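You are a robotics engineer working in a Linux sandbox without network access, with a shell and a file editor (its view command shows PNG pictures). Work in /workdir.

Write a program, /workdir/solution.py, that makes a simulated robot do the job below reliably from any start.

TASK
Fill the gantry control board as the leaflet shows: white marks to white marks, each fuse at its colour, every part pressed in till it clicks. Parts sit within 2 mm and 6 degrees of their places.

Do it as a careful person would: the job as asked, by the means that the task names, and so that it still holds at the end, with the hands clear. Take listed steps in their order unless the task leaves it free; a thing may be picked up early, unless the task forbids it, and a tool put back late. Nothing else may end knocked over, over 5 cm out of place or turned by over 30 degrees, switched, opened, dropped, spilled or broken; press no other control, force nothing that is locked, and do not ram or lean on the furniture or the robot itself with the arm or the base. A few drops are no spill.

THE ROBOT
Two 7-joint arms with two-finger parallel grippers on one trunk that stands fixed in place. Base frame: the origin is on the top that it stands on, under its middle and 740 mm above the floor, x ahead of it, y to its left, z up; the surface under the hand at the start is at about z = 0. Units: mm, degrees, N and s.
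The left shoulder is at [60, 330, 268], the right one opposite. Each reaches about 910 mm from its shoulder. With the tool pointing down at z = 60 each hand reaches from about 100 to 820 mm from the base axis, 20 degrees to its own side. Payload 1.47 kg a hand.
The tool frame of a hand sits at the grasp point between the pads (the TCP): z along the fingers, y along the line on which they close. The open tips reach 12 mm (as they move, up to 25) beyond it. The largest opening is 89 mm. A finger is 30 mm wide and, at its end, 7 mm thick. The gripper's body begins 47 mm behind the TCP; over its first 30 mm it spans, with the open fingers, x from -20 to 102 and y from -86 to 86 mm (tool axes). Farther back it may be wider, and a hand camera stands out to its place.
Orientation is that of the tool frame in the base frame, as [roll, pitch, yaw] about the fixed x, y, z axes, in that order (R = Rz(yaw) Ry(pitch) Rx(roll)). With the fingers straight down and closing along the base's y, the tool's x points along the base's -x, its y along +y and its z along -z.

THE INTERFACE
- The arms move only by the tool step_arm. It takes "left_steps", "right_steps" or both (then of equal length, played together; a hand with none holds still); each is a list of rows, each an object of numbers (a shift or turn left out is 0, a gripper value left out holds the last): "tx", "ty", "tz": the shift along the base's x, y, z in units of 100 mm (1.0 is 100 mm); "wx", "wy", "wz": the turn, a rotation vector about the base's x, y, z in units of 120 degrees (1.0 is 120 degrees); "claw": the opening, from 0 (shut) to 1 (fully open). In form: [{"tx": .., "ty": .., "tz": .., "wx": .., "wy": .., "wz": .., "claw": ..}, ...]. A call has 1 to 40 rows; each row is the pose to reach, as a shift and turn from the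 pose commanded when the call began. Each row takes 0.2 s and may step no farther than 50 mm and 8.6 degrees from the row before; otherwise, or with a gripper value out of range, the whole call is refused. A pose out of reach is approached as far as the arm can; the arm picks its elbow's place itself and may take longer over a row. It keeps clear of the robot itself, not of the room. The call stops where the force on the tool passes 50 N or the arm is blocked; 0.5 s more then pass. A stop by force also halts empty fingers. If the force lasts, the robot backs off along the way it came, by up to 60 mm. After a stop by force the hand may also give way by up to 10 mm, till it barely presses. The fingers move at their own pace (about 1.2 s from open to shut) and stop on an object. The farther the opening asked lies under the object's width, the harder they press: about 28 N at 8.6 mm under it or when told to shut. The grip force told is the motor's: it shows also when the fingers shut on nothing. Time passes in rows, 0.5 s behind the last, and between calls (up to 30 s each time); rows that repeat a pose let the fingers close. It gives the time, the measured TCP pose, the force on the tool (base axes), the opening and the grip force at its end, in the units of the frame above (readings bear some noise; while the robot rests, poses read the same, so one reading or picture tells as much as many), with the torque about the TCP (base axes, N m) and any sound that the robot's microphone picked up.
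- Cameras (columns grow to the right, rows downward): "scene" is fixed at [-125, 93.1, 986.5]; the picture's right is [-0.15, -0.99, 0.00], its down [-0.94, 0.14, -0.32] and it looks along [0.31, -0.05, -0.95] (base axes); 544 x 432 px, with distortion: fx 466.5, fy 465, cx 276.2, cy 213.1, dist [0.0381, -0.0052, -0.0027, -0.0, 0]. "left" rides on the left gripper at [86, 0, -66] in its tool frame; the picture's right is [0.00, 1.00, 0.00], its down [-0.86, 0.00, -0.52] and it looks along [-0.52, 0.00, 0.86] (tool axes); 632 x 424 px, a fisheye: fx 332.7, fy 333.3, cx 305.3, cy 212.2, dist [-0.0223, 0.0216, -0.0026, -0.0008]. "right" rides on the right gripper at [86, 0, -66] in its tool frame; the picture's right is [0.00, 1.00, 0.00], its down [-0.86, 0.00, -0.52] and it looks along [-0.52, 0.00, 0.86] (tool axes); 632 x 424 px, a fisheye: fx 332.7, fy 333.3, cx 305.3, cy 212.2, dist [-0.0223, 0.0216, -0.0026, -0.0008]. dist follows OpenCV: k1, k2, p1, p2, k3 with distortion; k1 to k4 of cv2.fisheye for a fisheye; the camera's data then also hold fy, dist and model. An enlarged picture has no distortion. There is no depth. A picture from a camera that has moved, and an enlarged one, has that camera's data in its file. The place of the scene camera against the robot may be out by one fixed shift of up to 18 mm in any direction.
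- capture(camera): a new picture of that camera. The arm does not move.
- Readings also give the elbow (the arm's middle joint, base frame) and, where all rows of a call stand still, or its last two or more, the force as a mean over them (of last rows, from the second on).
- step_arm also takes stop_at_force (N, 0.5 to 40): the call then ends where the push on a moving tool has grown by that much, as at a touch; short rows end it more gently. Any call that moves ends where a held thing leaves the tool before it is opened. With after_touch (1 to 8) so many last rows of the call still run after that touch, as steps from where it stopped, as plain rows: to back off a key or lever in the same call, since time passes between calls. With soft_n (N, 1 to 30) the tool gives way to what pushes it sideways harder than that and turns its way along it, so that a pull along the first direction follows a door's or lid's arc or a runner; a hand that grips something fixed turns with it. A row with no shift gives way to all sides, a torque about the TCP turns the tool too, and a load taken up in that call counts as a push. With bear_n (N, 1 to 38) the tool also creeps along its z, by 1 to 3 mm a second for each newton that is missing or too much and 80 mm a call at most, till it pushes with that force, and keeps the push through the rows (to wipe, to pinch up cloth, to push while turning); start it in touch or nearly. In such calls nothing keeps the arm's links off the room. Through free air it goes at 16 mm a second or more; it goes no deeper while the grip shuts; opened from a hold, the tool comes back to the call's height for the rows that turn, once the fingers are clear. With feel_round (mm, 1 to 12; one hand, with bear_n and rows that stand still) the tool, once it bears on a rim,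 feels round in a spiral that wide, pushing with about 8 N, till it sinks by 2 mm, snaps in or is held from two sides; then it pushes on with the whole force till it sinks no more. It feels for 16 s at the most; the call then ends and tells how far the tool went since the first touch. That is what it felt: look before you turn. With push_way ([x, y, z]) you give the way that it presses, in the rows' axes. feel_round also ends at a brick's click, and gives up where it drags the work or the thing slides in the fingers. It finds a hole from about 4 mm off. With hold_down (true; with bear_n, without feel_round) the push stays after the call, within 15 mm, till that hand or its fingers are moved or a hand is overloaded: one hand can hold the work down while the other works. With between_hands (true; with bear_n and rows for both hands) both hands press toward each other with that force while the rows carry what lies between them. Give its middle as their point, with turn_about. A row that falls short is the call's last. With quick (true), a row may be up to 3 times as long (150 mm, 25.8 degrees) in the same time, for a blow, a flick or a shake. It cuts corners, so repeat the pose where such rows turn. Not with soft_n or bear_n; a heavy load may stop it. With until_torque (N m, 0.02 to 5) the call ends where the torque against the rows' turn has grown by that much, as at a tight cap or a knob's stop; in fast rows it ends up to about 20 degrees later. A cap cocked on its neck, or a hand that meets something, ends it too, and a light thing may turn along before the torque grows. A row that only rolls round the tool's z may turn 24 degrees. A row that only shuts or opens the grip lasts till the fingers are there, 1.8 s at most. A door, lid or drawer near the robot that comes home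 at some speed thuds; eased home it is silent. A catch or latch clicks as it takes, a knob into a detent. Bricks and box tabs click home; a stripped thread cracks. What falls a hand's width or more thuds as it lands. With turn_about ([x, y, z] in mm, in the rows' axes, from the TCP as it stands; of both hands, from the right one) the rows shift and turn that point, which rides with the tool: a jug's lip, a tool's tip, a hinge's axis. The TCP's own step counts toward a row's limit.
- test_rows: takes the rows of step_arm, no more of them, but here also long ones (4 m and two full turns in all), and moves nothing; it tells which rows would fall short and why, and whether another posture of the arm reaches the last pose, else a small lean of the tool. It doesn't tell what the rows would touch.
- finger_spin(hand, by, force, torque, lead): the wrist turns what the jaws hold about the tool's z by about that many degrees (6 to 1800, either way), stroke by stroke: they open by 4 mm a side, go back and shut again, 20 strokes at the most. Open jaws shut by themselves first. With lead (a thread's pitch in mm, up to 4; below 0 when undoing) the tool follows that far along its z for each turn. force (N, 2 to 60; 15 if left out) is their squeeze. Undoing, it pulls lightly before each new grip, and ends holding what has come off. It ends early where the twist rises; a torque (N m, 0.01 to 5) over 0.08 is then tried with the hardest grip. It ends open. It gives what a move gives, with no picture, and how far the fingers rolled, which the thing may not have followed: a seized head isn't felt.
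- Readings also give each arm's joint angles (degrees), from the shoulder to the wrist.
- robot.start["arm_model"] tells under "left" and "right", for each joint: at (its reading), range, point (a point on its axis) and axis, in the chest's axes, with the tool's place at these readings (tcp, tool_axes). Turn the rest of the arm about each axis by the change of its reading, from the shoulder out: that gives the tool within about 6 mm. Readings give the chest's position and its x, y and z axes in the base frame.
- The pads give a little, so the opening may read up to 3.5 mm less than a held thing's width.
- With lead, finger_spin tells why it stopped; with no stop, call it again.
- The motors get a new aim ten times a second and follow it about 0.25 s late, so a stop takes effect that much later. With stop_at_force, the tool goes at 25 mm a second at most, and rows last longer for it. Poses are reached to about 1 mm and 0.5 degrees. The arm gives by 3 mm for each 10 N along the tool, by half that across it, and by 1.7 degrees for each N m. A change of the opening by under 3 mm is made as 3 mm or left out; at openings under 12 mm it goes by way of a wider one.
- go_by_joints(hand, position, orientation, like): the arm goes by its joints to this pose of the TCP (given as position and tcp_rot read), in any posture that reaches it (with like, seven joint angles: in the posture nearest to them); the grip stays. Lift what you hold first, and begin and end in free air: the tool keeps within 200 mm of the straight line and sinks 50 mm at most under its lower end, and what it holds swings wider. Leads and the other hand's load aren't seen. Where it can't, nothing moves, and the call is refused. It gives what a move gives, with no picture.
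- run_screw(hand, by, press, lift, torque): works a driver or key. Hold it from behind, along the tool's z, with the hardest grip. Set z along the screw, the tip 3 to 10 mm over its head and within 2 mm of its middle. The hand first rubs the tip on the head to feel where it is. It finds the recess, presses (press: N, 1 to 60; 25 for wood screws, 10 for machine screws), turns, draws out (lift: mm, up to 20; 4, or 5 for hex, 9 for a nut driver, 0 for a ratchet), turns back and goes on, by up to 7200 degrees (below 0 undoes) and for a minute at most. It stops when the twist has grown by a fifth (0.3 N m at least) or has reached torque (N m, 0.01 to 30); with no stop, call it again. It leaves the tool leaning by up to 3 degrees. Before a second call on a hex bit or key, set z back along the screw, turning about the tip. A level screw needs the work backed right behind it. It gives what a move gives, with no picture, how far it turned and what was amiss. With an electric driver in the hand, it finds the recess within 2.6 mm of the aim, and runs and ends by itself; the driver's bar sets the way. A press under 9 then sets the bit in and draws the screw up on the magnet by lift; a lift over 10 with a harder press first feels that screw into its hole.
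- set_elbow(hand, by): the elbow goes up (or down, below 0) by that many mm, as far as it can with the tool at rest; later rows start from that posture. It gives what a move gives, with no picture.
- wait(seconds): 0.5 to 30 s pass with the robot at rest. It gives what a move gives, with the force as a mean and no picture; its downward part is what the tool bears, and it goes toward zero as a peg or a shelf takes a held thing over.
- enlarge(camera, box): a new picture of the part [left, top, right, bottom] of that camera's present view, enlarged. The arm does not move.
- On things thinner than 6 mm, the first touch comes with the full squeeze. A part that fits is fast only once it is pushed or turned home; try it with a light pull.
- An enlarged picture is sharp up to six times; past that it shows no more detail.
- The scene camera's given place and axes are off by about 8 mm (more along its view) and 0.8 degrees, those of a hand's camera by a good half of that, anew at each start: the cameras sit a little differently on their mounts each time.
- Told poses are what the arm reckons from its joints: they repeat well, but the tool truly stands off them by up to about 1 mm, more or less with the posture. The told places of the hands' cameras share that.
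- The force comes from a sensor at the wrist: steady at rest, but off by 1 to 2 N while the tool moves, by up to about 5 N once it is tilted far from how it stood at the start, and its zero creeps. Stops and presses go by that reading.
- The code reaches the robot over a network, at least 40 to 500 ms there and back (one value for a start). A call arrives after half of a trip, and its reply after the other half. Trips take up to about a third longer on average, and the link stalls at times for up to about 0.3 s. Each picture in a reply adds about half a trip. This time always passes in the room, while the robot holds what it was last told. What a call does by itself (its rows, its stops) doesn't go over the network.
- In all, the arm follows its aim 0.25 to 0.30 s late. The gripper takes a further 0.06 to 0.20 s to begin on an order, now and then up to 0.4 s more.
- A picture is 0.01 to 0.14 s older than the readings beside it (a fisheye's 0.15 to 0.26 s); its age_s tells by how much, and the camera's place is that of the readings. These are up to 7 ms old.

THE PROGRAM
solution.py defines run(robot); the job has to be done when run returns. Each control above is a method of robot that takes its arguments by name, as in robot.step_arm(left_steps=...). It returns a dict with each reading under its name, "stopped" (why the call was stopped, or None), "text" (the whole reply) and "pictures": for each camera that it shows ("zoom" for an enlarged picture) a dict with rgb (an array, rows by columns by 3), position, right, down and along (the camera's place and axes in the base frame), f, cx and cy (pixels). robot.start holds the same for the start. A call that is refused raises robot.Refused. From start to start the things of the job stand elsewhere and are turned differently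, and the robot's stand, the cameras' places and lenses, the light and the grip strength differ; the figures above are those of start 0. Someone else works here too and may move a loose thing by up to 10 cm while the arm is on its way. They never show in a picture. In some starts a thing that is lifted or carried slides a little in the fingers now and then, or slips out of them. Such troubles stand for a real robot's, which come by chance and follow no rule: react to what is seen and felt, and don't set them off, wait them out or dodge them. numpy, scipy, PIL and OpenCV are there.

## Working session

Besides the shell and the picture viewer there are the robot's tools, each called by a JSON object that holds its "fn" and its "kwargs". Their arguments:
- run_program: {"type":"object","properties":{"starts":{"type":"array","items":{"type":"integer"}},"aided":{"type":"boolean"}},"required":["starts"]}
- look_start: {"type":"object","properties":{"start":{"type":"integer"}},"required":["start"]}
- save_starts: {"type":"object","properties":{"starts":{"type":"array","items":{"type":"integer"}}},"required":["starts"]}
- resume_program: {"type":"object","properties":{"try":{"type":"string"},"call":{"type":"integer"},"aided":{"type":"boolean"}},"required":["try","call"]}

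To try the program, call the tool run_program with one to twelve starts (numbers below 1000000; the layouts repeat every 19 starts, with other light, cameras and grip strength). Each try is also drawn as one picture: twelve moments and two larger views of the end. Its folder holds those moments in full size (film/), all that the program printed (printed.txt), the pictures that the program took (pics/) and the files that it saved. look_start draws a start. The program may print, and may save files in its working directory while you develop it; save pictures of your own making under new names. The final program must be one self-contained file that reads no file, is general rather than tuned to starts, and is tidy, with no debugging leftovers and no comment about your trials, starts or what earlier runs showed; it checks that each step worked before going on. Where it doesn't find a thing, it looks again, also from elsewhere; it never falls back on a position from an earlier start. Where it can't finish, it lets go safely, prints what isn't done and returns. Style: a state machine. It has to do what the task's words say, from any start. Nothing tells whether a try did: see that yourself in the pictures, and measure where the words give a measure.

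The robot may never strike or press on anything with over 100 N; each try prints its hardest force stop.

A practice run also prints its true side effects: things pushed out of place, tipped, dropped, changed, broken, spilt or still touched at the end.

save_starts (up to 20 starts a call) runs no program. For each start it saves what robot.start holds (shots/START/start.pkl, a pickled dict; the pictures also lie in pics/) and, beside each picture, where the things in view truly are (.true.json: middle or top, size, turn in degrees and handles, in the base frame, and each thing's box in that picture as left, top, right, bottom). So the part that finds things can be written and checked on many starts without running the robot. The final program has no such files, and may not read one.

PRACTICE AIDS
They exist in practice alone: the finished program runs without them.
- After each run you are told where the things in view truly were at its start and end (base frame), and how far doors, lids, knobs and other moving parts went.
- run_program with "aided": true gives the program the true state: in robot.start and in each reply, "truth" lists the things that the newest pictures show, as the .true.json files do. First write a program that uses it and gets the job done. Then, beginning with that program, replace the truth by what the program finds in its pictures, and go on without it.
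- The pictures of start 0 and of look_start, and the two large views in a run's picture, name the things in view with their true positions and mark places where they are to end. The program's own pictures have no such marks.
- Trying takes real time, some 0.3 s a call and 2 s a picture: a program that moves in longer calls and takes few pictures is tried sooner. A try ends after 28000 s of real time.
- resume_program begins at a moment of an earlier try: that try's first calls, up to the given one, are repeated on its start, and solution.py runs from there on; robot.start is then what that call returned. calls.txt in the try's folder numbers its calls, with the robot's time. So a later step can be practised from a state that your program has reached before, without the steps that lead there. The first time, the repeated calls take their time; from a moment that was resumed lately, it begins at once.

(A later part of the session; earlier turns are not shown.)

```bash
cd /workdir && cat src/a_geometry.py src/b_shape.py src/c_kit.py
```

```text
"""Fill the gantry control board as its leaflet shows.

Parts are found by colour and measured by fitting their shapes to the edges in
the hand cameras' pictures. A part that lies on its side is passed from hand to
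hand, so that every part goes into its socket from straight above. Lengths are
in mm, angles in degrees unless a name says otherwise, poses are 4 x 4 matrices.
"""
import itertools
import warnings
from dataclasses import dataclass, field, replace
from functools import lru_cache, partial

import cv2
import numpy as np
from scipy.optimize import least_squares
from scipy.sparse.csgraph import dijkstra
from scipy.spatial.transform import Rotation

X, Y, Z = np.eye(3)


# ---------------------------------------------------------------- geometry

def unit(v):
    v = np.asarray(v, float)
    return v / np.maximum(np.linalg.norm(v, axis=-1, keepdims=True), 1e-12)


def norm(v):
    return float(np.linalg.norm(v))


def frame(rotation=None, position=(0, 0, 0)):
    pose = np.eye(4)
    if rotation is not None:
        pose[:3, :3] = rotation
    pose[:3, 3] = position
    return pose


def shift(x=0.0, y=0.0, z=0.0):
    return frame(None, (x, y, z))


def turn(axis, degrees):
    return frame(cv2.Rodrigues(unit(axis) * np.radians(degrees))[0])


def axes(x, z, position=(0, 0, 0)):
    """The pose with this z axis and its x axis as near to x as can be."""
    z = unit(z)
    y = unit(np.cross(z, x))
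    return frame(np.column_stack([np.cross(y, z), y, z]), position)


def inverse(pose):
    return frame(pose[:3, :3].T, -pose[:3, :3].T @ pose[:3, 3])


def apply(pose, points):
    return np.asarray(points, float) @ pose[:3, :3].T + pose[:3, 3]


def squared_up(matrix):
    left, _, right = np.linalg.svd(matrix)
    return left @ right


def twist(step):
    """A pose from three shifts and a rotation vector in degrees."""
    return frame(cv2.Rodrigues(np.radians(step[3:6]))[0], step[:3])


def untwist(pose):
    return np.r_[pose[:3, 3], Rotation.from_matrix(pose[:3, :3]).as_rotvec(degrees=True)]


def gap(a, b):
    """How far two poses are apart, in mm and in degrees."""
    step = untwist(inverse(a) @ b)
    return norm(step[:3]), norm(step[3:])


def moved(pose, by):
    """The pose shifted along the base's axes."""
    return frame(None, by) @ pose


def placed(pose, position):
    return frame(pose[:3, :3], position)


def heading(v):
    return float(np.degrees(np.arctan2(v[1], v[0])))


def level(degrees):
    return np.array([np.cos(np.radians(degrees)), np.sin(np.radians(degrees)), 0.0])


def lean(v):
    """The angle between a direction and straight up."""
    return float(np.degrees(np.arccos(np.clip(unit(v)[2], -1, 1))))


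def wrap(degrees):
    return (degrees + 180.0) % 360.0 - 180.0


# ------------------------------------------------------------------ shapes

SHARP, SMOOTH, PAINT, BRIGHT, DARK = range(5)

# Colours as they show beside a table top of even grey.
PALETTE = {'table': (120, 120, 120), 'white': (215, 210, 195), 'metal': (180, 176, 168), 'pins': (120, 112, 90),
           'black': (50, 50, 48), 'navy': (45, 58, 125), 'shadow': (14, 24, 56), 'purple': (88, 45, 115),
           'green': (55, 135, 70), 'laminate': (35, 95, 55), 'brown': (105, 64, 38), 'pink': (210, 135, 150),
           'yellow': (205, 170, 45), 'blue': (50, 100, 185), 'red': (190, 45, 42), 'print': (95, 94, 90)}


def about(width, middle=0.0):
    return middle - width / 2, middle + width / 2


def block(x, y, z):
    """A box as one row: its middle, its half sizes and its nine axis figures."""
    spans = np.array([x, y, z], float)
    return np.r_[spans.mean(1), np.ptp(spans, axis=1) / 2, np.eye(3).ravel()]


def posed(pose, boxes):
    boxes = np.atleast_2d(boxes)
    return np.c_[apply(pose, boxes[:, :3]), boxes[:, 3:6], (pose[:3, :3] @ boxes[:, 6:].reshape(-1, 3, 3)).reshape(-1, 9)]


def box_gaps(first, second):
    """The distance, at least, between each pair of boxes; below 0 where they overlap."""
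    a, b = first[:, 6:].reshape(-1, 1, 3, 3), second[:, 6:].reshape(1, -1, 3, 3)
    half_a, half_b = first[:, None, 3:6], second[None, :, 3:6]
    rotation = a.transpose(0, 1, 3, 2) @ b
    size = np.abs(rotation)
    offset = ((second[None, :, :3] - first[:, None, :3])[..., None, :] @ a)[..., 0, :]
    along_a = np.abs(offset) - half_a - (size * half_b[..., None, :]).sum(-1)
    along_b = np.abs((offset[..., None] * rotation).sum(-2)) - half_b - (size * half_a[..., None]).sum(-2)
    p, q = [1, 2, 0], [2, 0, 1]
    across = (np.abs(offset[..., q, None] * rotation[..., p, :] - offset[..., p, None] * rotation[..., q, :])
              - half_a[..., p, None] * size[..., q, :] - half_a[..., q, None] * size[..., p, :]
              - half_b[..., None, p] * size[..., q] - half_b[..., None, q] * size[..., p])
    length = np.sqrt(np.maximum(1 - rotation ** 2, 1e-9))
    across = np.where(length > 0.05, across / length, -np.inf).max((-1, -2))
    apart = [np.where(g.max(-1) > 0, np.linalg.norm(np.maximum(g, 0), axis=-1), g.max(-1)) for g in (along_a, along_b)]
    return np.maximum(np.maximum(*apart), across)


def point_gaps(points, boxes):
    """The distance of each point from each box."""
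    local = ((points[:, None] - boxes[None, :, :3])[..., None, :] @ boxes[:, 6:].reshape(-1, 3, 3))[..., 0, :]
    return np.linalg.norm(np.maximum(np.abs(local) - boxes[:, 3:6], 0), axis=-1)


class Shape:
    """Convex solids with flat marks on them, and sample points along their edges."""

    def __init__(self):
        self.lines, self.faces, self.solids, self.corners, self.bumps = [], [], [], [], []

    def prism(self, colour, outline, bottom, top, radius=0.0, smooth=False, foot=True):
        """An upright solid on a counter-clockwise outline. Its edges are rounded by radius; a smooth
        solid has a sharp foot, and upright edges that show only in its silhouette."""
        outline = np.asarray(outline, float)
        low = np.c_[outline, np.full(len(outline), bottom)]
        high = np.c_[outline, np.full(len(outline), top)]
        walls = unit(np.cross(np.roll(low, -1, 0) - low, Z))
        faces, lower_radius = [(high, Z, colour), (low, -Z, colour)], 0.0 if smooth else radius
        for i, wall in enumerate(walls):
            j = (i + 1) % len(walls)
            self.lines.append((high[i], high[j], wall, Z, radius, SHARP))
            self.lines.append((low[i], high[i] - smooth * radius * Z, wall, walls[i - 1], lower_radius,
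                               SMOOTH if smooth else SHARP))
            if foot:
                self.lines.append((low[i], low[j], wall, -Z, lower_radius, SHARP))
            faces.append((np.array([low[i], low[j], high[j], high[i]]), wall, colour))
        self.faces.append(faces)
        limits = np.r_[(walls * low).sum(1), top - smooth * radius, -bottom]
        self.solids.append((np.vstack([walls, Z, -Z]), limits - 0.45 * lower_radius))
        self.corners.append(np.vstack([low, high]))
        return self

    def box(self, colour, x, y, z, **options):
        return self.prism(colour, [(x[0], y[0]), (x[1], y[0]), (x[1], y[1]), (x[0], y[1])], *z, **options)

    def bump(self, x, y, z):
        """A box that is in the fingers' way but has no clear edges."""
        self.bumps.append(block(x, y, z))
        return self

    def cylinder(self, colour, size, z, at=(0, 0), sides=24, **options):
        outline = [size / 2 * level(a)[:2] + at for a in np.arange(sides) * 360 / sides]
        return self.prism(colour, outline, *z, smooth=True, **options)

    def patch(self, colour, corners, normal, outlined=(0, 1, 2, 3)):
        """A flat mark on a face of the solid that was added last."""
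        corners = np.asarray(corners, float)
        kind = {'white': BRIGHT, 'black': DARK, 'shadow': DARK}.get(colour, PAINT)
        for i in outlined:
            a, b = corners[i], corners[(i + 1) % len(corners)]
            out = unit(np.cross(b - a, normal))
            self.lines.append((a, b, normal, out * np.sign(out @ (a - corners.mean(0))), 0.0, kind))
        self.faces[-1].append((corners, normal, colour))
        return self

    def mark(self, colour, x, y, z, facing=1, **options):
        """A rectangular mark; one of x, y and z is a number, the others are spans."""
        spans = [x, y, z]
        flat = next(i for i in range(3) if np.isscalar(spans[i]))
        a, b = (i for i in range(3) if i != flat)
        corners = np.full((4, 3), float(spans[flat]))
        corners[:, a] = np.array(spans[a])[[0, 1, 1, 0]]
        corners[:, b] = np.array(spans[b])[[0, 0, 1, 1]]
        return self.patch(colour, corners, facing * np.eye(3)[flat], **options)

    def finish(self, spacing=1.0):
        """Lay out the sample points and the tables that the other methods use."""
        a, b, first, second, radius, kind = (np.array(column) for column in zip(*self.lines))
        count = np.maximum(1, (np.linalg.norm(b - a, axis=1) / spacing - 0.7).astype(int))
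        self.line = np.repeat(np.arange(len(a)), count)
        self.share = np.concatenate([(np.arange(n) + 1.0) / (n + 1) for n in count])
        self.points = a[self.line] + (b - a)[self.line] * self.share[:, None]
        self.tangent = unit(b - a)[self.line]
        self.first, self.second = first[self.line], second[self.line]
        self.radius, self.kind = radius[self.line], kind[self.line]
        self.normals = np.vstack([normals for normals, _ in self.solids])
        self.offsets = np.concatenate([offsets for _, offsets in self.solids])
        self.starts = np.cumsum([0] + [len(offsets) for _, offsets in self.solids[:-1]])
        self.boxes = np.array([block(*zip(c.min(0), c.max(0))) for c in self.corners] + self.bumps)
        self.hull = np.vstack(self.corners)
        self.low, self.high = self.hull.min(0), self.hull.max(0)
        self.middle, self.span = (self.low + self.high) / 2, norm(self.high - self.low) / 2
        faces = [(solid, *face) for solid, faces in enumerate(self.faces) for face in faces]
        self.face_solid = np.array([face[0] for face in faces])
        self.face_corners = np.vstack([face[1] for face in faces])
        self.face_starts = np.cumsum([0] + [len(face[1]) for face in faces])
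        self.face_normals = np.array([face[2] for face in faces])
        self.face_colours = np.array([PALETTE[face[3]] for face in faces], float)
        return self

    def hides(self, points, eye):
        """Which of these points the solids hide from an eye (all in the shape's frame)."""
        rays = eye - points
        distance = np.linalg.norm(rays, axis=1, keepdims=True)
        depth = (self.offsets - 0.05 - points @ self.normals.T).astype(np.float32)
        slope = (rays / distance @ self.normals.T).astype(np.float32)
        slope[np.abs(slope) < 1e-6] = 1e-6
        reach = depth / slope
        enter = np.maximum.reduceat(np.where(slope < 0, reach, 0), self.starts, axis=1)
        leave = np.minimum.reduceat(np.where(slope > 0, reach, np.inf), self.starts, axis=1)
        return (np.maximum(enter, 0) + 0.1 < np.minimum(leave, distance)).any(1)

    def edges_from(self, eye):
        """The edge samples that show from an eye: their numbers, places and weights."""
        rays = unit(eye - self.points)
        first, second = (self.first * rays).sum(1), (self.second * rays).sum(1)
        outline = (first > 0) != (second > 0)
        crease = (first > 0.1) & (second > 0.1) & (self.kind == SHARP)
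        index = np.flatnonzero(np.where(self.kind >= PAINT, first > 0.2, outline | crease))
        corner = (self.first + self.second)[index]
        side = unit(np.cross(self.tangent[index], rays[index]))
        side *= np.sign((side * corner).sum(1))[:, None]
        side[crease[index]] = unit(corner[crease[index]])
        points = self.points[index] + self.radius[index, None] * (side - corner)
        weight = np.where(crease[index], np.where(self.radius[index] > 0, 0.15, 0.5), 1.0)
        free = ~self.hides(points, eye)
        return index[free], points[free], weight[free]

    def paint(self, canvas, pixels, eye, values):
        """Draw the faces that turn toward an eye (in the shape's frame), given their corners' pixels."""
        pixels = np.round(16 * np.clip(pixels, -3000, 3000)).astype(np.int32)
        front = ((eye - self.face_corners[self.face_starts[:-1]]) * self.face_normals).sum(1) > 0
        away = np.abs(eye[2] - self.boxes[:, 2]) + 0.01 * np.linalg.norm(eye - self.boxes[:, :3], axis=1)
        order = np.argsort(-away[self.face_solid], kind='stable')
        for i in order[front[order]]:
            cv2.fillConvexPoly(canvas, pixels[self.face_starts[i]:self.face_starts[i + 1]], values[i], cv2.LINE_8, 4)
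        return canvas


# ----------------------------------------------------------------- the kit
# A part's frame has its origin where it bears on its socket and, once it is
# seated, the board's axes. The board's frame lies on the table under its middle.

@dataclass(frozen=True)
class Hold:
    """Two opposite faces to grip: the axis across them, how far apart they are,
    their middle and their half sizes. A spare hold only serves to move the part."""
    axis: int
    width: float
    middle: tuple
    half: tuple
    spare: bool = False

    @property
    def points(self):
        grid = np.array(list(itertools.product(np.linspace(-0.92, 0.92, 12), repeat=2)))
        return self.middle + np.insert(grid, self.axis, 0, axis=1) * self.half

    @property
    def area(self):
        return 4 * np.delete(self.half, self.axis).prod()


@dataclass(eq=False)
class Kind:
    name: str
    shape: Shape
    colours: tuple
    holds: list
    rests: list
    grip_depth: float
    turns: tuple = (0,)
    round: bool = False


def processor_kind():
    shape = Shape().box('navy', about(50), about(22.1), (2.5, 4)).mark('white', (-24.35, -20.85), about(11.8), 4)
    for y in (-7.65, 7.65):
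        shape.mark('pins', about(39), about(1, y), 4, outlined=()).bump(about(39), about(1, y), (4, 5.3))
    shape.box('metal', about(26, -1), about(12), (4, 12.9), radius=0.5)
    shape.box('metal', (18.4, 24.7), about(7.7), (4, 7.6), radius=0.8)
    for y in (-7.65, 7.65):
        shape.box('pins', about(39), about(0.7, y), (-6, 0))
    holds = [Hold(1, 12, (-1, 0, 8.5), (13, 0, 4.4)), Hold(0, 26, (-1, 0, 10.5), (0, 6, 2.4), True),
             Hold(1, 22.1, (0, 0, 2), (25, 0, 2), True)]
    return Kind('processor', shape.finish(), ('navy',), holds, [Z], 6.8)


def driver_kind():
    shape = Shape().box('purple', about(23), about(20.2), (2.45, 4)).mark('white', (-10.7, -7.4), about(11.7), 4)
    for y in (-7.6, 7.6):
        shape.mark('pins', about(18.9), about(1, y), 4, outlined=()).bump(about(18.9), about(1, y), (4, 5.3))
    shape.box('blue', about(13.8, 1.5), about(12.25), (4, 6.5)).mark('shadow', about(13.8, 1.5), about(12), 6.5, outlined=())
    for y in (np.arange(5) - 2) * 2.77:
        shape.box('blue', about(13.8, 1.5), about(1.17, y), (6.5, 16.8), foot=False)
        for side in (-1, 1):
            if side * y < 5:
                shape.mark('shadow', about(13.8, 1.5), y + 0.585 * side, (6.5, 16.8), side, outlined=())
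    for y in (-7.6, 7.6):
        shape.box('pins', about(18.9), about(0.7, y), (-6, 0))
    holds = [Hold(1, 12.25, (1.5, 0, 10.4), (6.9, 0, 6.4)), Hold(0, 13.8, (1.5, 0, 10.4), (0, 6.1, 6.4)),
             Hold(1, 20.2, (0, 0, 2), (11.5, 0, 2), True), Hold(0, 23, (0, 0, 2), (0, 10, 2), True)]
    return Kind('driver', shape.finish(0.8), ('purple', 'blue'), holds, [Z], 10.0)


def terminal_kind():
    shape = Shape().box('green', about(13), about(22), (0, 15.9), radius=0.7)
    shape.mark('white', (-5.87, -3.73), about(19.2), 15.9).mark('white', -6.5, about(19.2), (10.6, 15), -1)
    for y in (np.arange(4) - 1.5) * 5.08:
        shape.mark('black', (3.04, 5.6), about(3.75, y), 15.9).mark('black', 6.5, about(3.75, y), (4, 11.05))
        shape.patch('white', [1.72 * level(a) + (-1.5, y, 15.9) for a in range(0, 360, 45)], Z, outlined=range(8))
    shape.prism('green', [(-3.3, -9), (1, -9), (3.5, -6.5), (3.5, 6.5), (1, 9), (-3.3, 9)], -8, 0)
    holds = [Hold(1, 22, (0, 0, 8), (6.5, 0, 8)), Hold(0, 13, (0, 0, 8), (0, 11, 8))]
    return Kind('terminal block', shape.finish(0.8), ('green',), holds, [Z, X, -X], 11.0)


STRIPE = (-126, -54)


def capacitor_kind():
    shape = Shape().cylinder('brown', 18, (0, 32), sides=36, radius=1.8)
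    stripe = [9.12 * level(a) for a in np.linspace(*STRIPE, 7)]
    for i, (a, b) in enumerate(zip(stripe, stripe[1:])):
        shape.patch('white', [a + 0.3 * Z, b + 0.3 * Z, b + 30.4 * Z, a + 30.4 * Z], unit(a + b),
                    outlined={0: (3,), 5: (1,)}.get(i, ()))
    shape.patch('metal', [7.25 * level(a) + 32 * Z for a in range(0, 360, 12)], Z, outlined=range(30))
    shape.cylinder('metal', 3.0, (-7, 0), (0, 4), sides=8).cylinder('metal', 1.8, (-7, 0), (0, -4), sides=8)
    holds = [Hold(1, 18, (0, 0, 15.5), (3, 0, 15.5))]
    rests = [level(a) for a in range(0, 360, 45)]
    return Kind('capacitor', shape.finish(0.8), ('brown',), holds, rests, 17.0, round=True)


def fuse_kind(colour):
    shape = Shape().box(colour, about(19), about(5.4), (0, 12.9), radius=0.5)
    for x in (-4.75, 4.75):
        shape.box('metal', about(5.4, x), about(0.7), (-6.95, 0))
    holds = [Hold(0, 19, (0, 0, 6.5), (0, 2.7, 6.4)), Hold(1, 5.4, (0, 0, 6.5), (9.5, 0, 6.4)),
             Hold(2, 19.85, (0, 0, 3), (7.5, 2.7, 0), True)]
    return Kind(colour + ' fuse', shape.finish(0.6), (colour,), holds, [Y], 8.0, turns=(0, 180))


def relay_kind():
    shape = Shape().box('black', about(27), about(27), (0, 25), radius=1.2).mark('white', (-11.9, -8.1), about(20.2), 25)
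    shape.mark('print', (0, 4), about(20), 25, outlined=())
    for y in (-8.45, 8.45):
        shape.box('pins', about(6.3), about(0.8, y), (-10, 0))
    shape.box('pins', about(0.8, 8.45), about(6.3), (-10, 0)).box('pins', about(6.3, -8.5), about(0.8), (-10, 0))
    holds = [Hold(1, 27, (0, 0, 12.5), (13.5, 0, 12.5)), Hold(0, 27, (0, 0, 12.5), (0, 13.5, 12.5))]
    return Kind('relay', shape.finish(), ('black',), holds, [Z], 15.0)


PROCESSOR, DRIVER, TERMINAL, CAPACITOR, RELAY = (
    make() for make in (processor_kind, driver_kind, terminal_kind, capacitor_kind, relay_kind))
YELLOW_FUSE, BLUE_FUSE, RED_FUSE = (fuse_kind(colour) for colour in ('yellow', 'blue', 'red'))
KINDS = [PROCESSOR, DRIVER, TERMINAL, CAPACITOR, YELLOW_FUSE, BLUE_FUSE, RED_FUSE, RELAY]
BOARD_TOP = 12.0


@dataclass(eq=False)
class Socket:
    name: str
    kind: Kind
    place: tuple
    size: tuple
    colour: str
    mark: tuple

    @property
    def seat(self):
        return shift(*self.place, BOARD_TOP + self.size[2])


# In the order of the leaflet's steps. A mark is its colour, offset and size.
SOCKETS = [
    Socket('PROCESSOR', PROCESSOR, (22, -98), (46, 21, 8), 'black', ('white', (-27.6, 0), (3.55, 21.2))),
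    *(Socket('DRIVER ' + name, DRIVER, (6, y), (25, 21, 8), 'black', ('white', (-17, 0), (3.55, 21.2)))
      for name, y in zip('XYZ', (85, 37, -11))),
    *(Socket('MOTOR ' + name, TERMINAL, (56, y), (13, 24, 10), 'green', ('white', (-11, 0), (3.55, 21.2)))
      for name, y in zip('XYZ', (85, 37, -11))),
    Socket('2200 uF', CAPACITOR, (32, -54), (20.8, 20.8, 9), 'white', ('white', (0, -15), (14.4, 3.2))),
    *(Socket(name, kind, (-50, y), (22, 9, 8.6), 'black', (kind.colours[0], (-16.2, 0), (4.5, 14.2)))
      for name, kind, y in (('20 A', YELLOW_FUSE, -74), ('15 A', BLUE_FUSE, -44), ('10 A', RED_FUSE, -14))),
    *(Socket('RELAY ' + name, RELAY, (-48, y), (30, 30, 12), 'white', ('white', (-19.6, 0), (3.55, 21.2)))
      for name, y in zip('AB', (88, 36))),
]


def board_shape(spacing):
    shape = Shape().box('laminate', about(160), about(240), (BOARD_TOP - 1.6, BOARD_TOP + 0.25), foot=False)
    for socket in SOCKETS:
        colour, offset, size = socket.mark
        shape.mark(colour, *(about(s, p + o) for s, p, o in zip(size, socket.place, offset)), BOARD_TOP + 0.25)
    for socket in SOCKETS:
        (x, y), height = socket.place, (BOARD_TOP, BOARD_TOP + socket.size[2])
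        if socket.kind.round:
            shape.cylinder(socket.colour, socket.size[0], height, (x, y), foot=False)
        else:
            shape.box(socket.colour, about(socket.size[0], x), about(socket.size[1], y), height, foot=False)
    return shape.finish(spacing)


BOARD, COARSE_BOARD = board_shape(1.2), board_shape(3.0)
BOARD_BOXES = np.vstack([BOARD.boxes[1:], block(about(160), about(240), (0, BOARD_TOP)),
                         block(about(166), about(251), (0, 4.5)),
                         *(block(about(7, x), about(7, y), (0, 8)) for x in (-44, 44) for y in (-122.5, 122.5)),
                         *(block(about(6, x), about(6, y), (0, BOARD_TOP + 3)) for x in (-75, 75) for y in (-115, 115))])
# What the arms keep out of, measured from the board: the wall, and the work of others at both sides.
SURROUNDINGS = np.array([block((405, 600), about(3000), (0, 1500)),
                         block((150, 405), (390, 1500), (0, 270)), block((150, 405), (-1500, -480), (0, 270)),
                         block((-400, 150), (600, 1500), (0, 160)), block((-400, 150), (-1500, -600), (0, 160))])
HOLDER = Shape().box('pink', about(96), about(132), (0, 16), radius=0.6).finish(3.0)

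# The leaflet's frame lies under the middle of its lower edge; the card leans back along x.
CARD_LEAN, CARD_SIZE = 30.0, (306.0, 420.0)
CARD_IN_LEAFLET = turn(Y, CARD_LEAN - 90)
CARD = Shape().box('white', (0, CARD_SIZE[0]), about(CARD_SIZE[1]), (-2, 0)).finish(6.0)
LEAFLET_BOXES = np.vstack([posed(CARD_IN_LEAFLET, block((0, CARD_SIZE[0]), about(CARD_SIZE[1] + 4), (-90, 3))),
                           block((60, 195), about(CARD_SIZE[1] + 4), (0, 80))])
```

```bash
cd /workdir && cat src/d_vision.py src/e_body.py src/f_rig.py
```

```text
# ------------------------------------------------------------------ vision

class View:
    """An undistorted picture with its camera's pose in the base frame."""

    def __init__(self, picture, camera, blockers=()):
        self.rgb = picture['rgb']
        self.f, self.centre = picture['f'], np.array([picture['cx'], picture['cy']])
        self.camera = camera
        self.blockers = list(blockers)
        self.size = np.array(self.rgb.shape[1::-1])
        self.smooth = cv2.GaussianBlur(self.rgb.astype(np.float32), (0, 0), 0.8)

    @property
    def eye(self):
        return self.camera[:3, 3]

    def project(self, points):
        local = apply(inverse(self.camera), points)
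        return self.f * local[..., :2] / np.maximum(local[..., 2:], 1e-3) + self.centre

    def rays(self, pixels):
        flat = (np.asarray(pixels, float) - self.centre) / self.f
        return np.concatenate([flat, np.ones_like(flat[..., :1])], -1) @ self.camera[:3, :3].T

    def at_height(self, pixels, z):
        rays = self.rays(pixels)
        return self.eye + rays * (z - self.eye[2]) / np.minimum(rays[..., 2:], -1e-3)

    def scale(self, point):
        """Pixels for each mm at this point."""
        return self.f / max(apply(inverse(self.camera), point)[2], 1.0)

    def shows(self, points, margin=3):
        """Which points lie in the picture with nothing known in front of them."""
        pixels = self.project(points)
        seen = ((pixels > margin) & (pixels < self.size - 1 - margin)).all(1)
        for shape, pose in self.blockers:
            if seen.any():
                back = inverse(pose)
                seen[seen] = ~shape.hides(apply(back, points[seen]), apply(back, self.eye))
        return seen

    def outlines_before(self, point):
        """The pixels of the corners of each known solid that is nearer than a point."""
        ray, distance = unit(point - self.eye), norm(point - self.eye)
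        for shape, pose in self.blockers:
            if norm(np.cross(apply(pose, shape.middle) - self.eye, ray)) < shape.span + 0.3 * distance:
                for corners in (apply(pose, corners) for corners in shape.corners):
                    if norm(corners.mean(0) - self.eye) < distance and ((corners - self.eye) @ self.camera[:3, 2]).min() > 5:
                        yield self.project(corners)

    def sample(self, image, pixels):
        return cv2.remap(image, pixels.astype(np.float32), None, cv2.INTER_LINEAR,
                         borderMode=cv2.BORDER_REPLICATE)


def told_camera(picture):
    rotation = np.column_stack([picture['right'], picture['down'], picture['along']])
    return frame(squared_up(rotation), picture['position'])


class Edges:
    """A shape's edge samples in one view, each with the picture's edges that cross its normal."""

    def __init__(self, view, shape, pose, reach):
        index, points, weight = shape.edges_from(apply(inverse(pose), view.eye))
        seen = view.shows(apply(pose, points))
        self.view, self.index, self.points, self.weight = view, index[seen], points[seen], weight[seen]
        self.scale = view.scale(apply(pose, self.points.mean(0) if seen.any() else shape.middle))
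        if not seen.any():
            return
        world = apply(pose, self.points)
        self.pixels = view.project(world)
        along = unit(view.project(world + 0.1 * shape.tangent[self.index] @ pose[:3, :3].T) - self.pixels)
        self.normal = along[:, ::-1] * (1, -1)
        outward = view.project(world + 0.1 * shape.second[self.index] @ pose[:3, :3].T) - self.pixels
        self.normal *= np.where((self.normal * outward).sum(1) < 0, -1, 1)[:, None]
        half = int(np.ceil(reach * self.scale)) + 3
        steps = np.arange(-half, half + 1)
        line = self.pixels[:, None] + steps[:, None] * self.normal[:, None]
        profile = sum(view.sample(view.smooth, line + aside * along[:, None]) for aside in (-1.5, 0, 1.5)) / 3
        slope = (profile[:, 2:] - profile[:, :-2]) / 2
        strength = np.linalg.norm(slope, axis=2)
        kind, rising = shape.kind[self.index, None], slope.sum(2) > 0
        wrong_way = ((kind == BRIGHT) & rising) | ((kind == DARK) & ~rising)
        before, here, after = strength[:, :-2], strength[:, 1:-1], strength[:, 2:]
        peak = (here > before) & (here >= after) & (here > 2.0) & ~wrong_way[:, 1:-1]
        self.offsets = steps[2:-2] + 0.5 * (before - after) / np.minimum(before - 2 * here + after, -1e-6)
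        relative = here / np.maximum((here * peak).max(1, keepdims=True), 1e-6)
        self.quality = peak * np.minimum(here / 6.0, 1.0) * np.minimum(0.25 + 1.5 * relative, 1.0)

    def match(self, pose, width):
        """For each sample at this pose: how far off its best edge lies (mm), and that match's worth."""
        now = ((self.view.project(apply(pose, self.points)) - self.pixels) * self.normal).sum(1)
        error = (self.offsets - now[:, None]) / self.scale
        worth = self.quality / (1 + (error / max(width, 0.6 / self.scale)) ** 2) ** 2
        best = (np.arange(len(error)), worth.argmax(1))
        return error[best], worth[best]

    def slopes(self, pose):
        """How each sample moves along its normal (mm) with a twist of the shape in its own frame."""
        to_camera = inverse(self.view.camera) @ pose
        local = apply(to_camera, self.points)
        pull = np.c_[self.normal, -(self.normal * local[:, :2]).sum(1) / local[:, 2]]
        pull = (pull * self.view.f / local[:, 2:] / self.scale) @ to_camera[:3, :3]
        return np.c_[pull, np.radians(np.cross(self.points, pull))]


@dataclass
class Fit:
    pose: np.ndarray
    support: float


def fit_edges(views, shape, pose, stiffness, reaches=(2.5, 1.2, 0.5)):
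    """Move a shape till its edges lie on those of the pictures. The
    stiffness (6 x 6, in the shape's frame) ties it to its first pose."""
    anchor, support = pose, 0.0
    for reach in reaches:
        found = [edges for edges in (Edges(view, shape, pose, reach) for view in views) if len(edges.index)]
        if sum(len(edges.index) for edges in found) < 12:
            return Fit(pose, 0.0)
        for width in reach * np.array([0.8, 0.55, 0.4, 0.3]):
            information, push = np.zeros((6, 6)), np.zeros(6)
            for edges in found:
                error, worth = edges.match(pose, width)
                slopes = edges.slopes(pose)
                weighted = slopes.T * (worth * edges.weight / (0.1 + 0.6 * width) ** 2)
                seen, pull = weighted @ slopes, weighted @ error
                # A shape's apparent size tells its distance only roughly.
                doubt = np.r_[0.15 / shape.span * (shape.middle - apply(inverse(pose), edges.view.eye)), 0, 0, 0]
                tied = seen @ doubt
                information += seen - np.outer(tied, tied) / (1 + doubt @ tied)
                push += pull - tied * (doubt @ pull) / (1 + doubt @ tied)
            astray = untwist(inverse(anchor) @ pose)
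            pose = pose @ twist(np.linalg.solve(information + stiffness, push - stiffness @ astray))
        support = (sum(edges.match(pose, 0.45)[1] @ edges.weight for edges in found)
                   / sum(edges.weight.sum() for edges in found))
    return Fit(pose, support)


def turned_stiffness(stiffness, pose):
    """A stiffness as it is for a shape that has this pose in the stiffness's frame."""
    both = np.kron(np.eye(2), pose[:3, :3])
    return both.T @ stiffness @ both


def spring(shifts, turns, pose=np.eye(4)):
    """The stiffness that allows these shifts (mm) and turns (degrees), given along
    the axes of a frame in which the shape has this pose."""
    return turned_stiffness(np.diag(1.0 / np.r_[np.broadcast_to(shifts, 3), np.broadcast_to(turns, 3)] ** 2), pose)


# ------------------------------------------------------- the robot's body

HANDS = ('left', 'right')
OTHER = {'left': 'right', 'right': 'left'}
SIDE = {'left': 1.0, 'right': -1.0}
FULL_OPENING = 89.0
PAD_HALF_WIDTH, FINGER_THICKNESS = 15.0, 7.0
CAMERA_IN_TOOL = frame(np.column_stack([Y, unit((-0.855, 0, -0.519)), unit((-0.519, 0, 0.855))]), (86, 0, -66))
MAST = np.array([block((-110, 44), about(80), (0, 45)), block((-110, 48), about(48), (0, 100)),
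                 block((-200, 0), about(48), (0, 1100))])
TABLE = block((-300, 900), about(2000), (-100, 0))[None]


def tip_reach(opening):
    """How far the fingertips stand beyond the TCP."""
    return 25.1 - 50 + np.sqrt(50 ** 2 - ((opening - 22) / 2) ** 2)


def finger_boxes(narrow, wide):
    """The room that the fingers take between two openings, in the tool's frame."""
    tip, inner, outer = tip_reach(np.clip(22, narrow, wide)), narrow / 2, wide / 2
    spans = [(about(2 * PAD_HALF_WIDTH), FINGER_THICKNESS, (tip - 41, tip)), (about(17), 12.5, (tip - 36, tip - 4.5))]
    return np.array([block(x, (side * inner, side * (outer + thickness)), z)
                     for x, thickness, z in spans for side in (1, -1)])


def palm_boxes(opening):
    """The gripper above its fingers, with the camera and the wrist, in the tool's frame."""
    return np.array([block(about(28), about(opening + 36), (-48, tip_reach(opening) - 34)),
                     block(about(18), about(104 + 0.8 * opening), (-88, -24)),
                     block((-26, 33), about(104), (-100, -44)), block((-37, 37), about(104), (-150, -100)),
                     block((-58, -26), about(42), (-120, -75)), block((72, 110), about(46), (-100, -55)),
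                     block((30, 85), about(14), (-128, -85))])


def finger_shape(opening):
    """What the fingers hide from a camera."""
    shape = Shape()
    for box in np.vstack([finger_boxes(opening, opening), palm_boxes(opening)[1:3]]):
        shape.box('black', *zip(box[:3] - box[3:6] - 1.0, box[:3] + box[3:6] + 1.0))
    return shape.finish(1000.0)


class Arm:
    """The kinematics of one arm, and balls that stand for its links."""

    # Each ball: the joints before it, its place when all joints read 0 (from the
    # arm's foot, y toward the robot's middle) and its radius.
    BALLS = ([(0, (0, 0, z), 73 if z < 60 else 66) for z in (10, 45, 85, 125, 160, 195)]
             + [(1, (0, y, z), 66) for y, z in ((0, 230), (-5, 270), (35, 268))]
             + [(2, (0, 72, z), 56) for z in (262, 305, 350, 395)] + [(2, (0, 15, 430), 56)]
             + [(3, (10, 0, 495), 52), (3, (52, 0, 561), 58), (4, (45, 55, 561), 50), (4, (45, -55, 561), 50)]
             + [(4, (-25, 0, z), 48) for z in (640, 690, 740)]
             + [(5, (-25, 0, 790), 48), (5, (-25, 0, 845), 58), (5, (-25, 35, 900), 48), (5, (-25, -35, 900), 48)]
             + [(6, (-101, 0, z), 46) for z in (880, 920, 960, 1000)])

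    def __init__(self, hand, start):
        model, chest = start['arm_model'][hand], np.array(start['chest position'])
        self.limits = np.array(model['range'], float)
        self.points, self.axes = np.array(model['point']) + chest, unit(model['axis'])
        links = self.links(-np.array(model['at']))
        self.tool = links[7] @ frame(squared_up(np.array(model['tool_axes']).T), np.array(model['tcp']) + chest)
        self.points = np.array([apply(link, point) for link, point in zip(links, self.points)])
        self.axes = np.array([link[:3, :3] @ axis for link, axis in zip(links, self.axes)])
        self.foot, self.side = self.points[0] * (1, 1, 0), SIDE[hand]
        self.ball_links = np.array([ball[0] for ball in self.BALLS])
        self.ball_places = np.array([ball[1] for ball in self.BALLS]) * (1, -self.side, 1) + self.foot
        self.radii = np.array([ball[2] for ball in self.BALLS], float)

    def links(self, joints):
        links = [np.eye(4)]
        for point, axis, angle in zip(self.points, self.axes, np.radians(joints)):
            rotation = cv2.Rodrigues(axis * angle)[0]
            links.append(links[-1] @ frame(rotation, point - rotation @ point))
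        return np.array(links)

    def pose(self, joints):
        return self.links(joints)[7] @ self.tool

    def balls(self, joints):
        links = self.links(joints)[self.ball_links]
        return (links[:, :3, :3] @ self.ball_places[..., None])[..., 0] + links[:, :3, 3]

    def solve(self, pose, near=None):
        """Joint angles for a tool pose, well inside their limits, or None. Without
        angles to stay near, the elbow is up and the wrist as straight as it can be."""
        if near is not None:
            return self.settle(pose, np.array(near, float), False)
        wrist = pose[:3, 3] - 220 * pose[:3, 2] - self.foot
        far = norm(wrist[:2])
        joints = np.array([-self.side * heading(wrist), (far - 330) / 8, 0, np.clip(215 - far / 4.5, 60, 170), 0, 50, 0])
        flange = self.links(joints)[4][:3, :3].T @ pose[:3, 2]
        options = []
        for roll, bend in itertools.product(range(-120, 121, 30), range(-20, 141, 20)):
            trial = np.r_[0, 0, 0, 0, roll, bend]
            direction = turn(self.axes[4], roll)[:3, :3] @ turn(self.axes[5], bend)[:3, :3] @ self.tool[:3, 2]
            options.append((direction @ flange - abs(roll) / 3000, trial[4], trial[5]))
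        joints[4:6] = max(options)[1:]
        rest = self.pose(joints)[:3, :3].T @ pose[:3, 0]
        joints[6] = heading(rest) * np.sign(self.axes[6] @ self.tool[:3, 2])
        return self.settle(pose, joints, True)

    def settle(self, pose, joints, straighten):
        ease = np.array([1, 1, 0.5, 1, 0.8, 1, 1])
        for count in range(40):
            links = self.links(joints)
            now = links[7] @ self.tool
            error = np.r_[(pose - now)[:3, 3] / 300, cv2.Rodrigues(pose[:3, :3] @ now[:3, :3].T)[0].ravel()]
            shaping = straighten and count < 8
            if norm(error) < 1e-3 and not shaping:
                inside = (joints > self.limits[:, 0] + (6, 4, 6, 8, 6, 4, 8)) & (joints < self.limits[:, 1] - (6, 4, 6, 3, 6, 4, 8))
                return joints if inside.all() else None
            spin = (links[:7, :3, :3] @ self.axes[..., None])[..., 0]
            pivots = (links[:7, :3, :3] @ self.points[..., None])[..., 0] + links[:7, :3, 3]
            slopes = np.c_[np.cross(spin, now[:3, 3] - pivots) / 300, spin].T * ease
            wish = -np.radians(joints) * (0, 0, 0.8, 0, 0.05, 0, 0) * shaping
            step = wish + slopes.T @ np.linalg.solve(slopes @ slopes.T + 1e-4 * np.eye(6), error - slopes @ wish)
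            joints = joints + np.degrees(ease * step * min(1.0, 0.5 / max(np.abs(step).max(), 1e-9)))
            if straighten:
                joints[[0, 2, 4, 6]] = wrap(joints[[0, 2, 4, 6]])
        return None


# ------------------------------------------------------------ the controls

class Trouble(Exception):
    """A step did not work as planned."""


class Refusal(Trouble):
    """The robot would not make a move."""


class Stopped(Trouble):
    """A move was cut short by a force or by a part that left the fingers."""


def works(step, *arguments):
    """Try a step that has alternatives. A move that was cut short is still a trouble."""
    try:
        step(*arguments)
    except Stopped:
        raise
    except Trouble:
        return False
    return True


def pose_arguments(pose):
    with warnings.catch_warnings():
        warnings.simplefilter('ignore')
        angles = Rotation.from_matrix(pose[:3, :3]).as_euler('xyz', degrees=True)
    return {'position': pose[:3, 3].tolist(), 'orientation': angles.tolist()}


class Rig:
    """The robot's controls and cameras in terms of poses, and what it last reported."""

    def __init__(self, robot):
        self.robot, self.reading = robot, dict(robot.start)
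        self.arms = {hand: Arm(hand, robot.start) for hand in HANDS}
        self.lenses = {hand: robot.start['pictures'][hand] for hand in HANDS}
        self.aim = {hand: self.tool(hand) for hand in HANDS}
        self.mount = {hand: inverse(self.tool(hand)) @ told_camera(self.lenses[hand]) for hand in HANDS}
        self.correction = {hand: np.eye(4) for hand in HANDS}
        self.at_rest, self.clicks = True, 0

    def tool(self, hand):
        rotation = Rotation.from_euler('xyz', self.reading[hand + '_tcp_rot'], degrees=True)
        return frame(rotation.as_matrix(), self.reading[hand + '_position'])

    def camera(self, hand):
        return self.tool(hand) @ self.mount[hand] @ self.correction[hand]

    def joints(self, hand):
        return np.array(self.reading[hand + '_joint angles'], float)

    def opening(self, hand):
        return float(self.reading[hand + '_gripper_width'])

    def call(self, control, **arguments):
        try:
            reply = getattr(self.robot, control)(**arguments)
        except self.robot.Refused as refusal:
            raise Refusal(f'{control} was refused: {refusal}') from None
        self.reading.update(reply)
        self.clicks += any(word in str(reply.get('heard')) for word in ('snap', 'click'))
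        return reply

    def rest(self):
        if not self.at_rest:
            self.call('wait', seconds=0.5)
            self.at_rest = True

    def rows(self, hand, pose, pace):
        """The rows of a straight way from the commanded pose, of at most pace mm each."""
        start = self.aim[hand]
        way = untwist(frame(pose[:3, :3] @ start[:3, :3].T, (pose - start)[:3, 3]))
        count = int(np.clip(np.ceil(max(norm(way[:3]) / pace, norm(way[3:]) / 6)), 1, 36))
        scaled = way / np.repeat((100, 120), 3)
        return [dict(zip(('tx', 'ty', 'tz', 'wx', 'wy', 'wz'), (scaled * (i + 1) / count).tolist()))
                for i in range(count)]

    def step(self, hand, rows, pose=None, **options):
        """Play rows that end at this pose. Tells why they were stopped, if they were."""
        stopped = self.call('step_arm', **{hand + '_steps': rows}, **options)['stopped']
        self.at_rest = False
        self.aim[hand] = self.tool(hand) if stopped or pose is None else pose
        return stopped

    def glide(self, hand, pose, pace=30.0):
        """Go straight to a pose through free air."""
        stopped = self.step(hand, self.rows(hand, pose, pace), pose)
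        self.check_arrival(hand, pose, stopped, 8.0)

    def feel(self, hand, pose, force=4.0, pace=4.0):
        """Go straight to a pose, but stop at a touch. Tells whether there was one."""
        stopped = self.step(hand, self.rows(hand, pose, pace), pose, stop_at_force=force)
        if not stopped:
            self.check_arrival(hand, pose, None)
        return bool(stopped)

    def bear(self, hand, force, rows, **options):
        """Press straight down with a force for a number of rows. Tells whether something clicked."""
        clicks = self.clicks
        self.step(hand, [{'tz': 0.0}] * rows, bear_n=force, push_way=(-Z).tolist(), **options)
        return self.clicks > clicks

    def swing(self, hand, pose, joints):
        """Go to a pose by the joints."""
        stopped = self.call('go_by_joints', hand=hand, like=joints.tolist(), **pose_arguments(pose))['stopped']
        self.at_rest, self.aim[hand] = False, pose
        self.check_arrival(hand, pose, stopped)

    def check_arrival(self, hand, pose, stopped, slack=3.0):
        distance, angle = gap(self.tool(hand), pose)
        if stopped or max(distance, angle) > 2.0:
            self.aim[hand] = self.tool(hand)
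        if stopped:
            raise Stopped(f'the {hand} hand was {stopped}')
        if max(distance, angle) > slack:
            raise Trouble(f'the {hand} hand ends {distance:.0f} mm from its aim')

    def reaches(self, hand, pose):
        """Whether the robot can go straight to this pose without meeting itself."""
        reply = self.robot.test_rows(**{hand + '_steps': self.rows(hand, pose, 15.0)})
        return 'every row is in reach' in reply['text']

    def grip(self, hand, opening):
        """Open or shut the fingers, and tell how far apart they end."""
        row = {'claw': float(np.clip(opening / FULL_OPENING, 0, 1))}
        self.step(hand, [row, row], self.aim[hand])
        return self.opening(hand)

    def pixel(self, hand, point):
        """Where a point shows in a hand's fisheye picture."""
        lens, local = self.lenses[hand], apply(inverse(self.camera(hand)), point)
        angle = np.arctan2(norm(local[:2]), local[2])
        bent = angle * (1 + np.asarray(lens['dist']) @ angle ** np.arange(2, 9, 2))
        return bent * unit(local[:2]) * (lens['f'], lens['fy']) + (lens['cx'], lens['cy'])

    def look(self, hand, point, radius):
        """An enlarged picture of what lies within a radius of a point."""
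        self.rest()
        lens = self.lenses[hand]
        size = np.array(lens['rgb'].shape[1::-1])
        half = np.minimum(lens['f'] * np.arctan2(radius, norm(point - self.camera(hand)[:3, 3])), size / 2)
        middle = np.clip(self.pixel(hand, point), half, size - half)
        box = np.r_[middle - half, middle + half].round().astype(int).tolist()
        picture = self.call('enlarge', camera=hand, box=box)['pictures']['zoom']
        fingers = (finger_shape(self.opening(hand)), self.tool(hand))
        return View(picture, self.camera(hand), [fingers])
```

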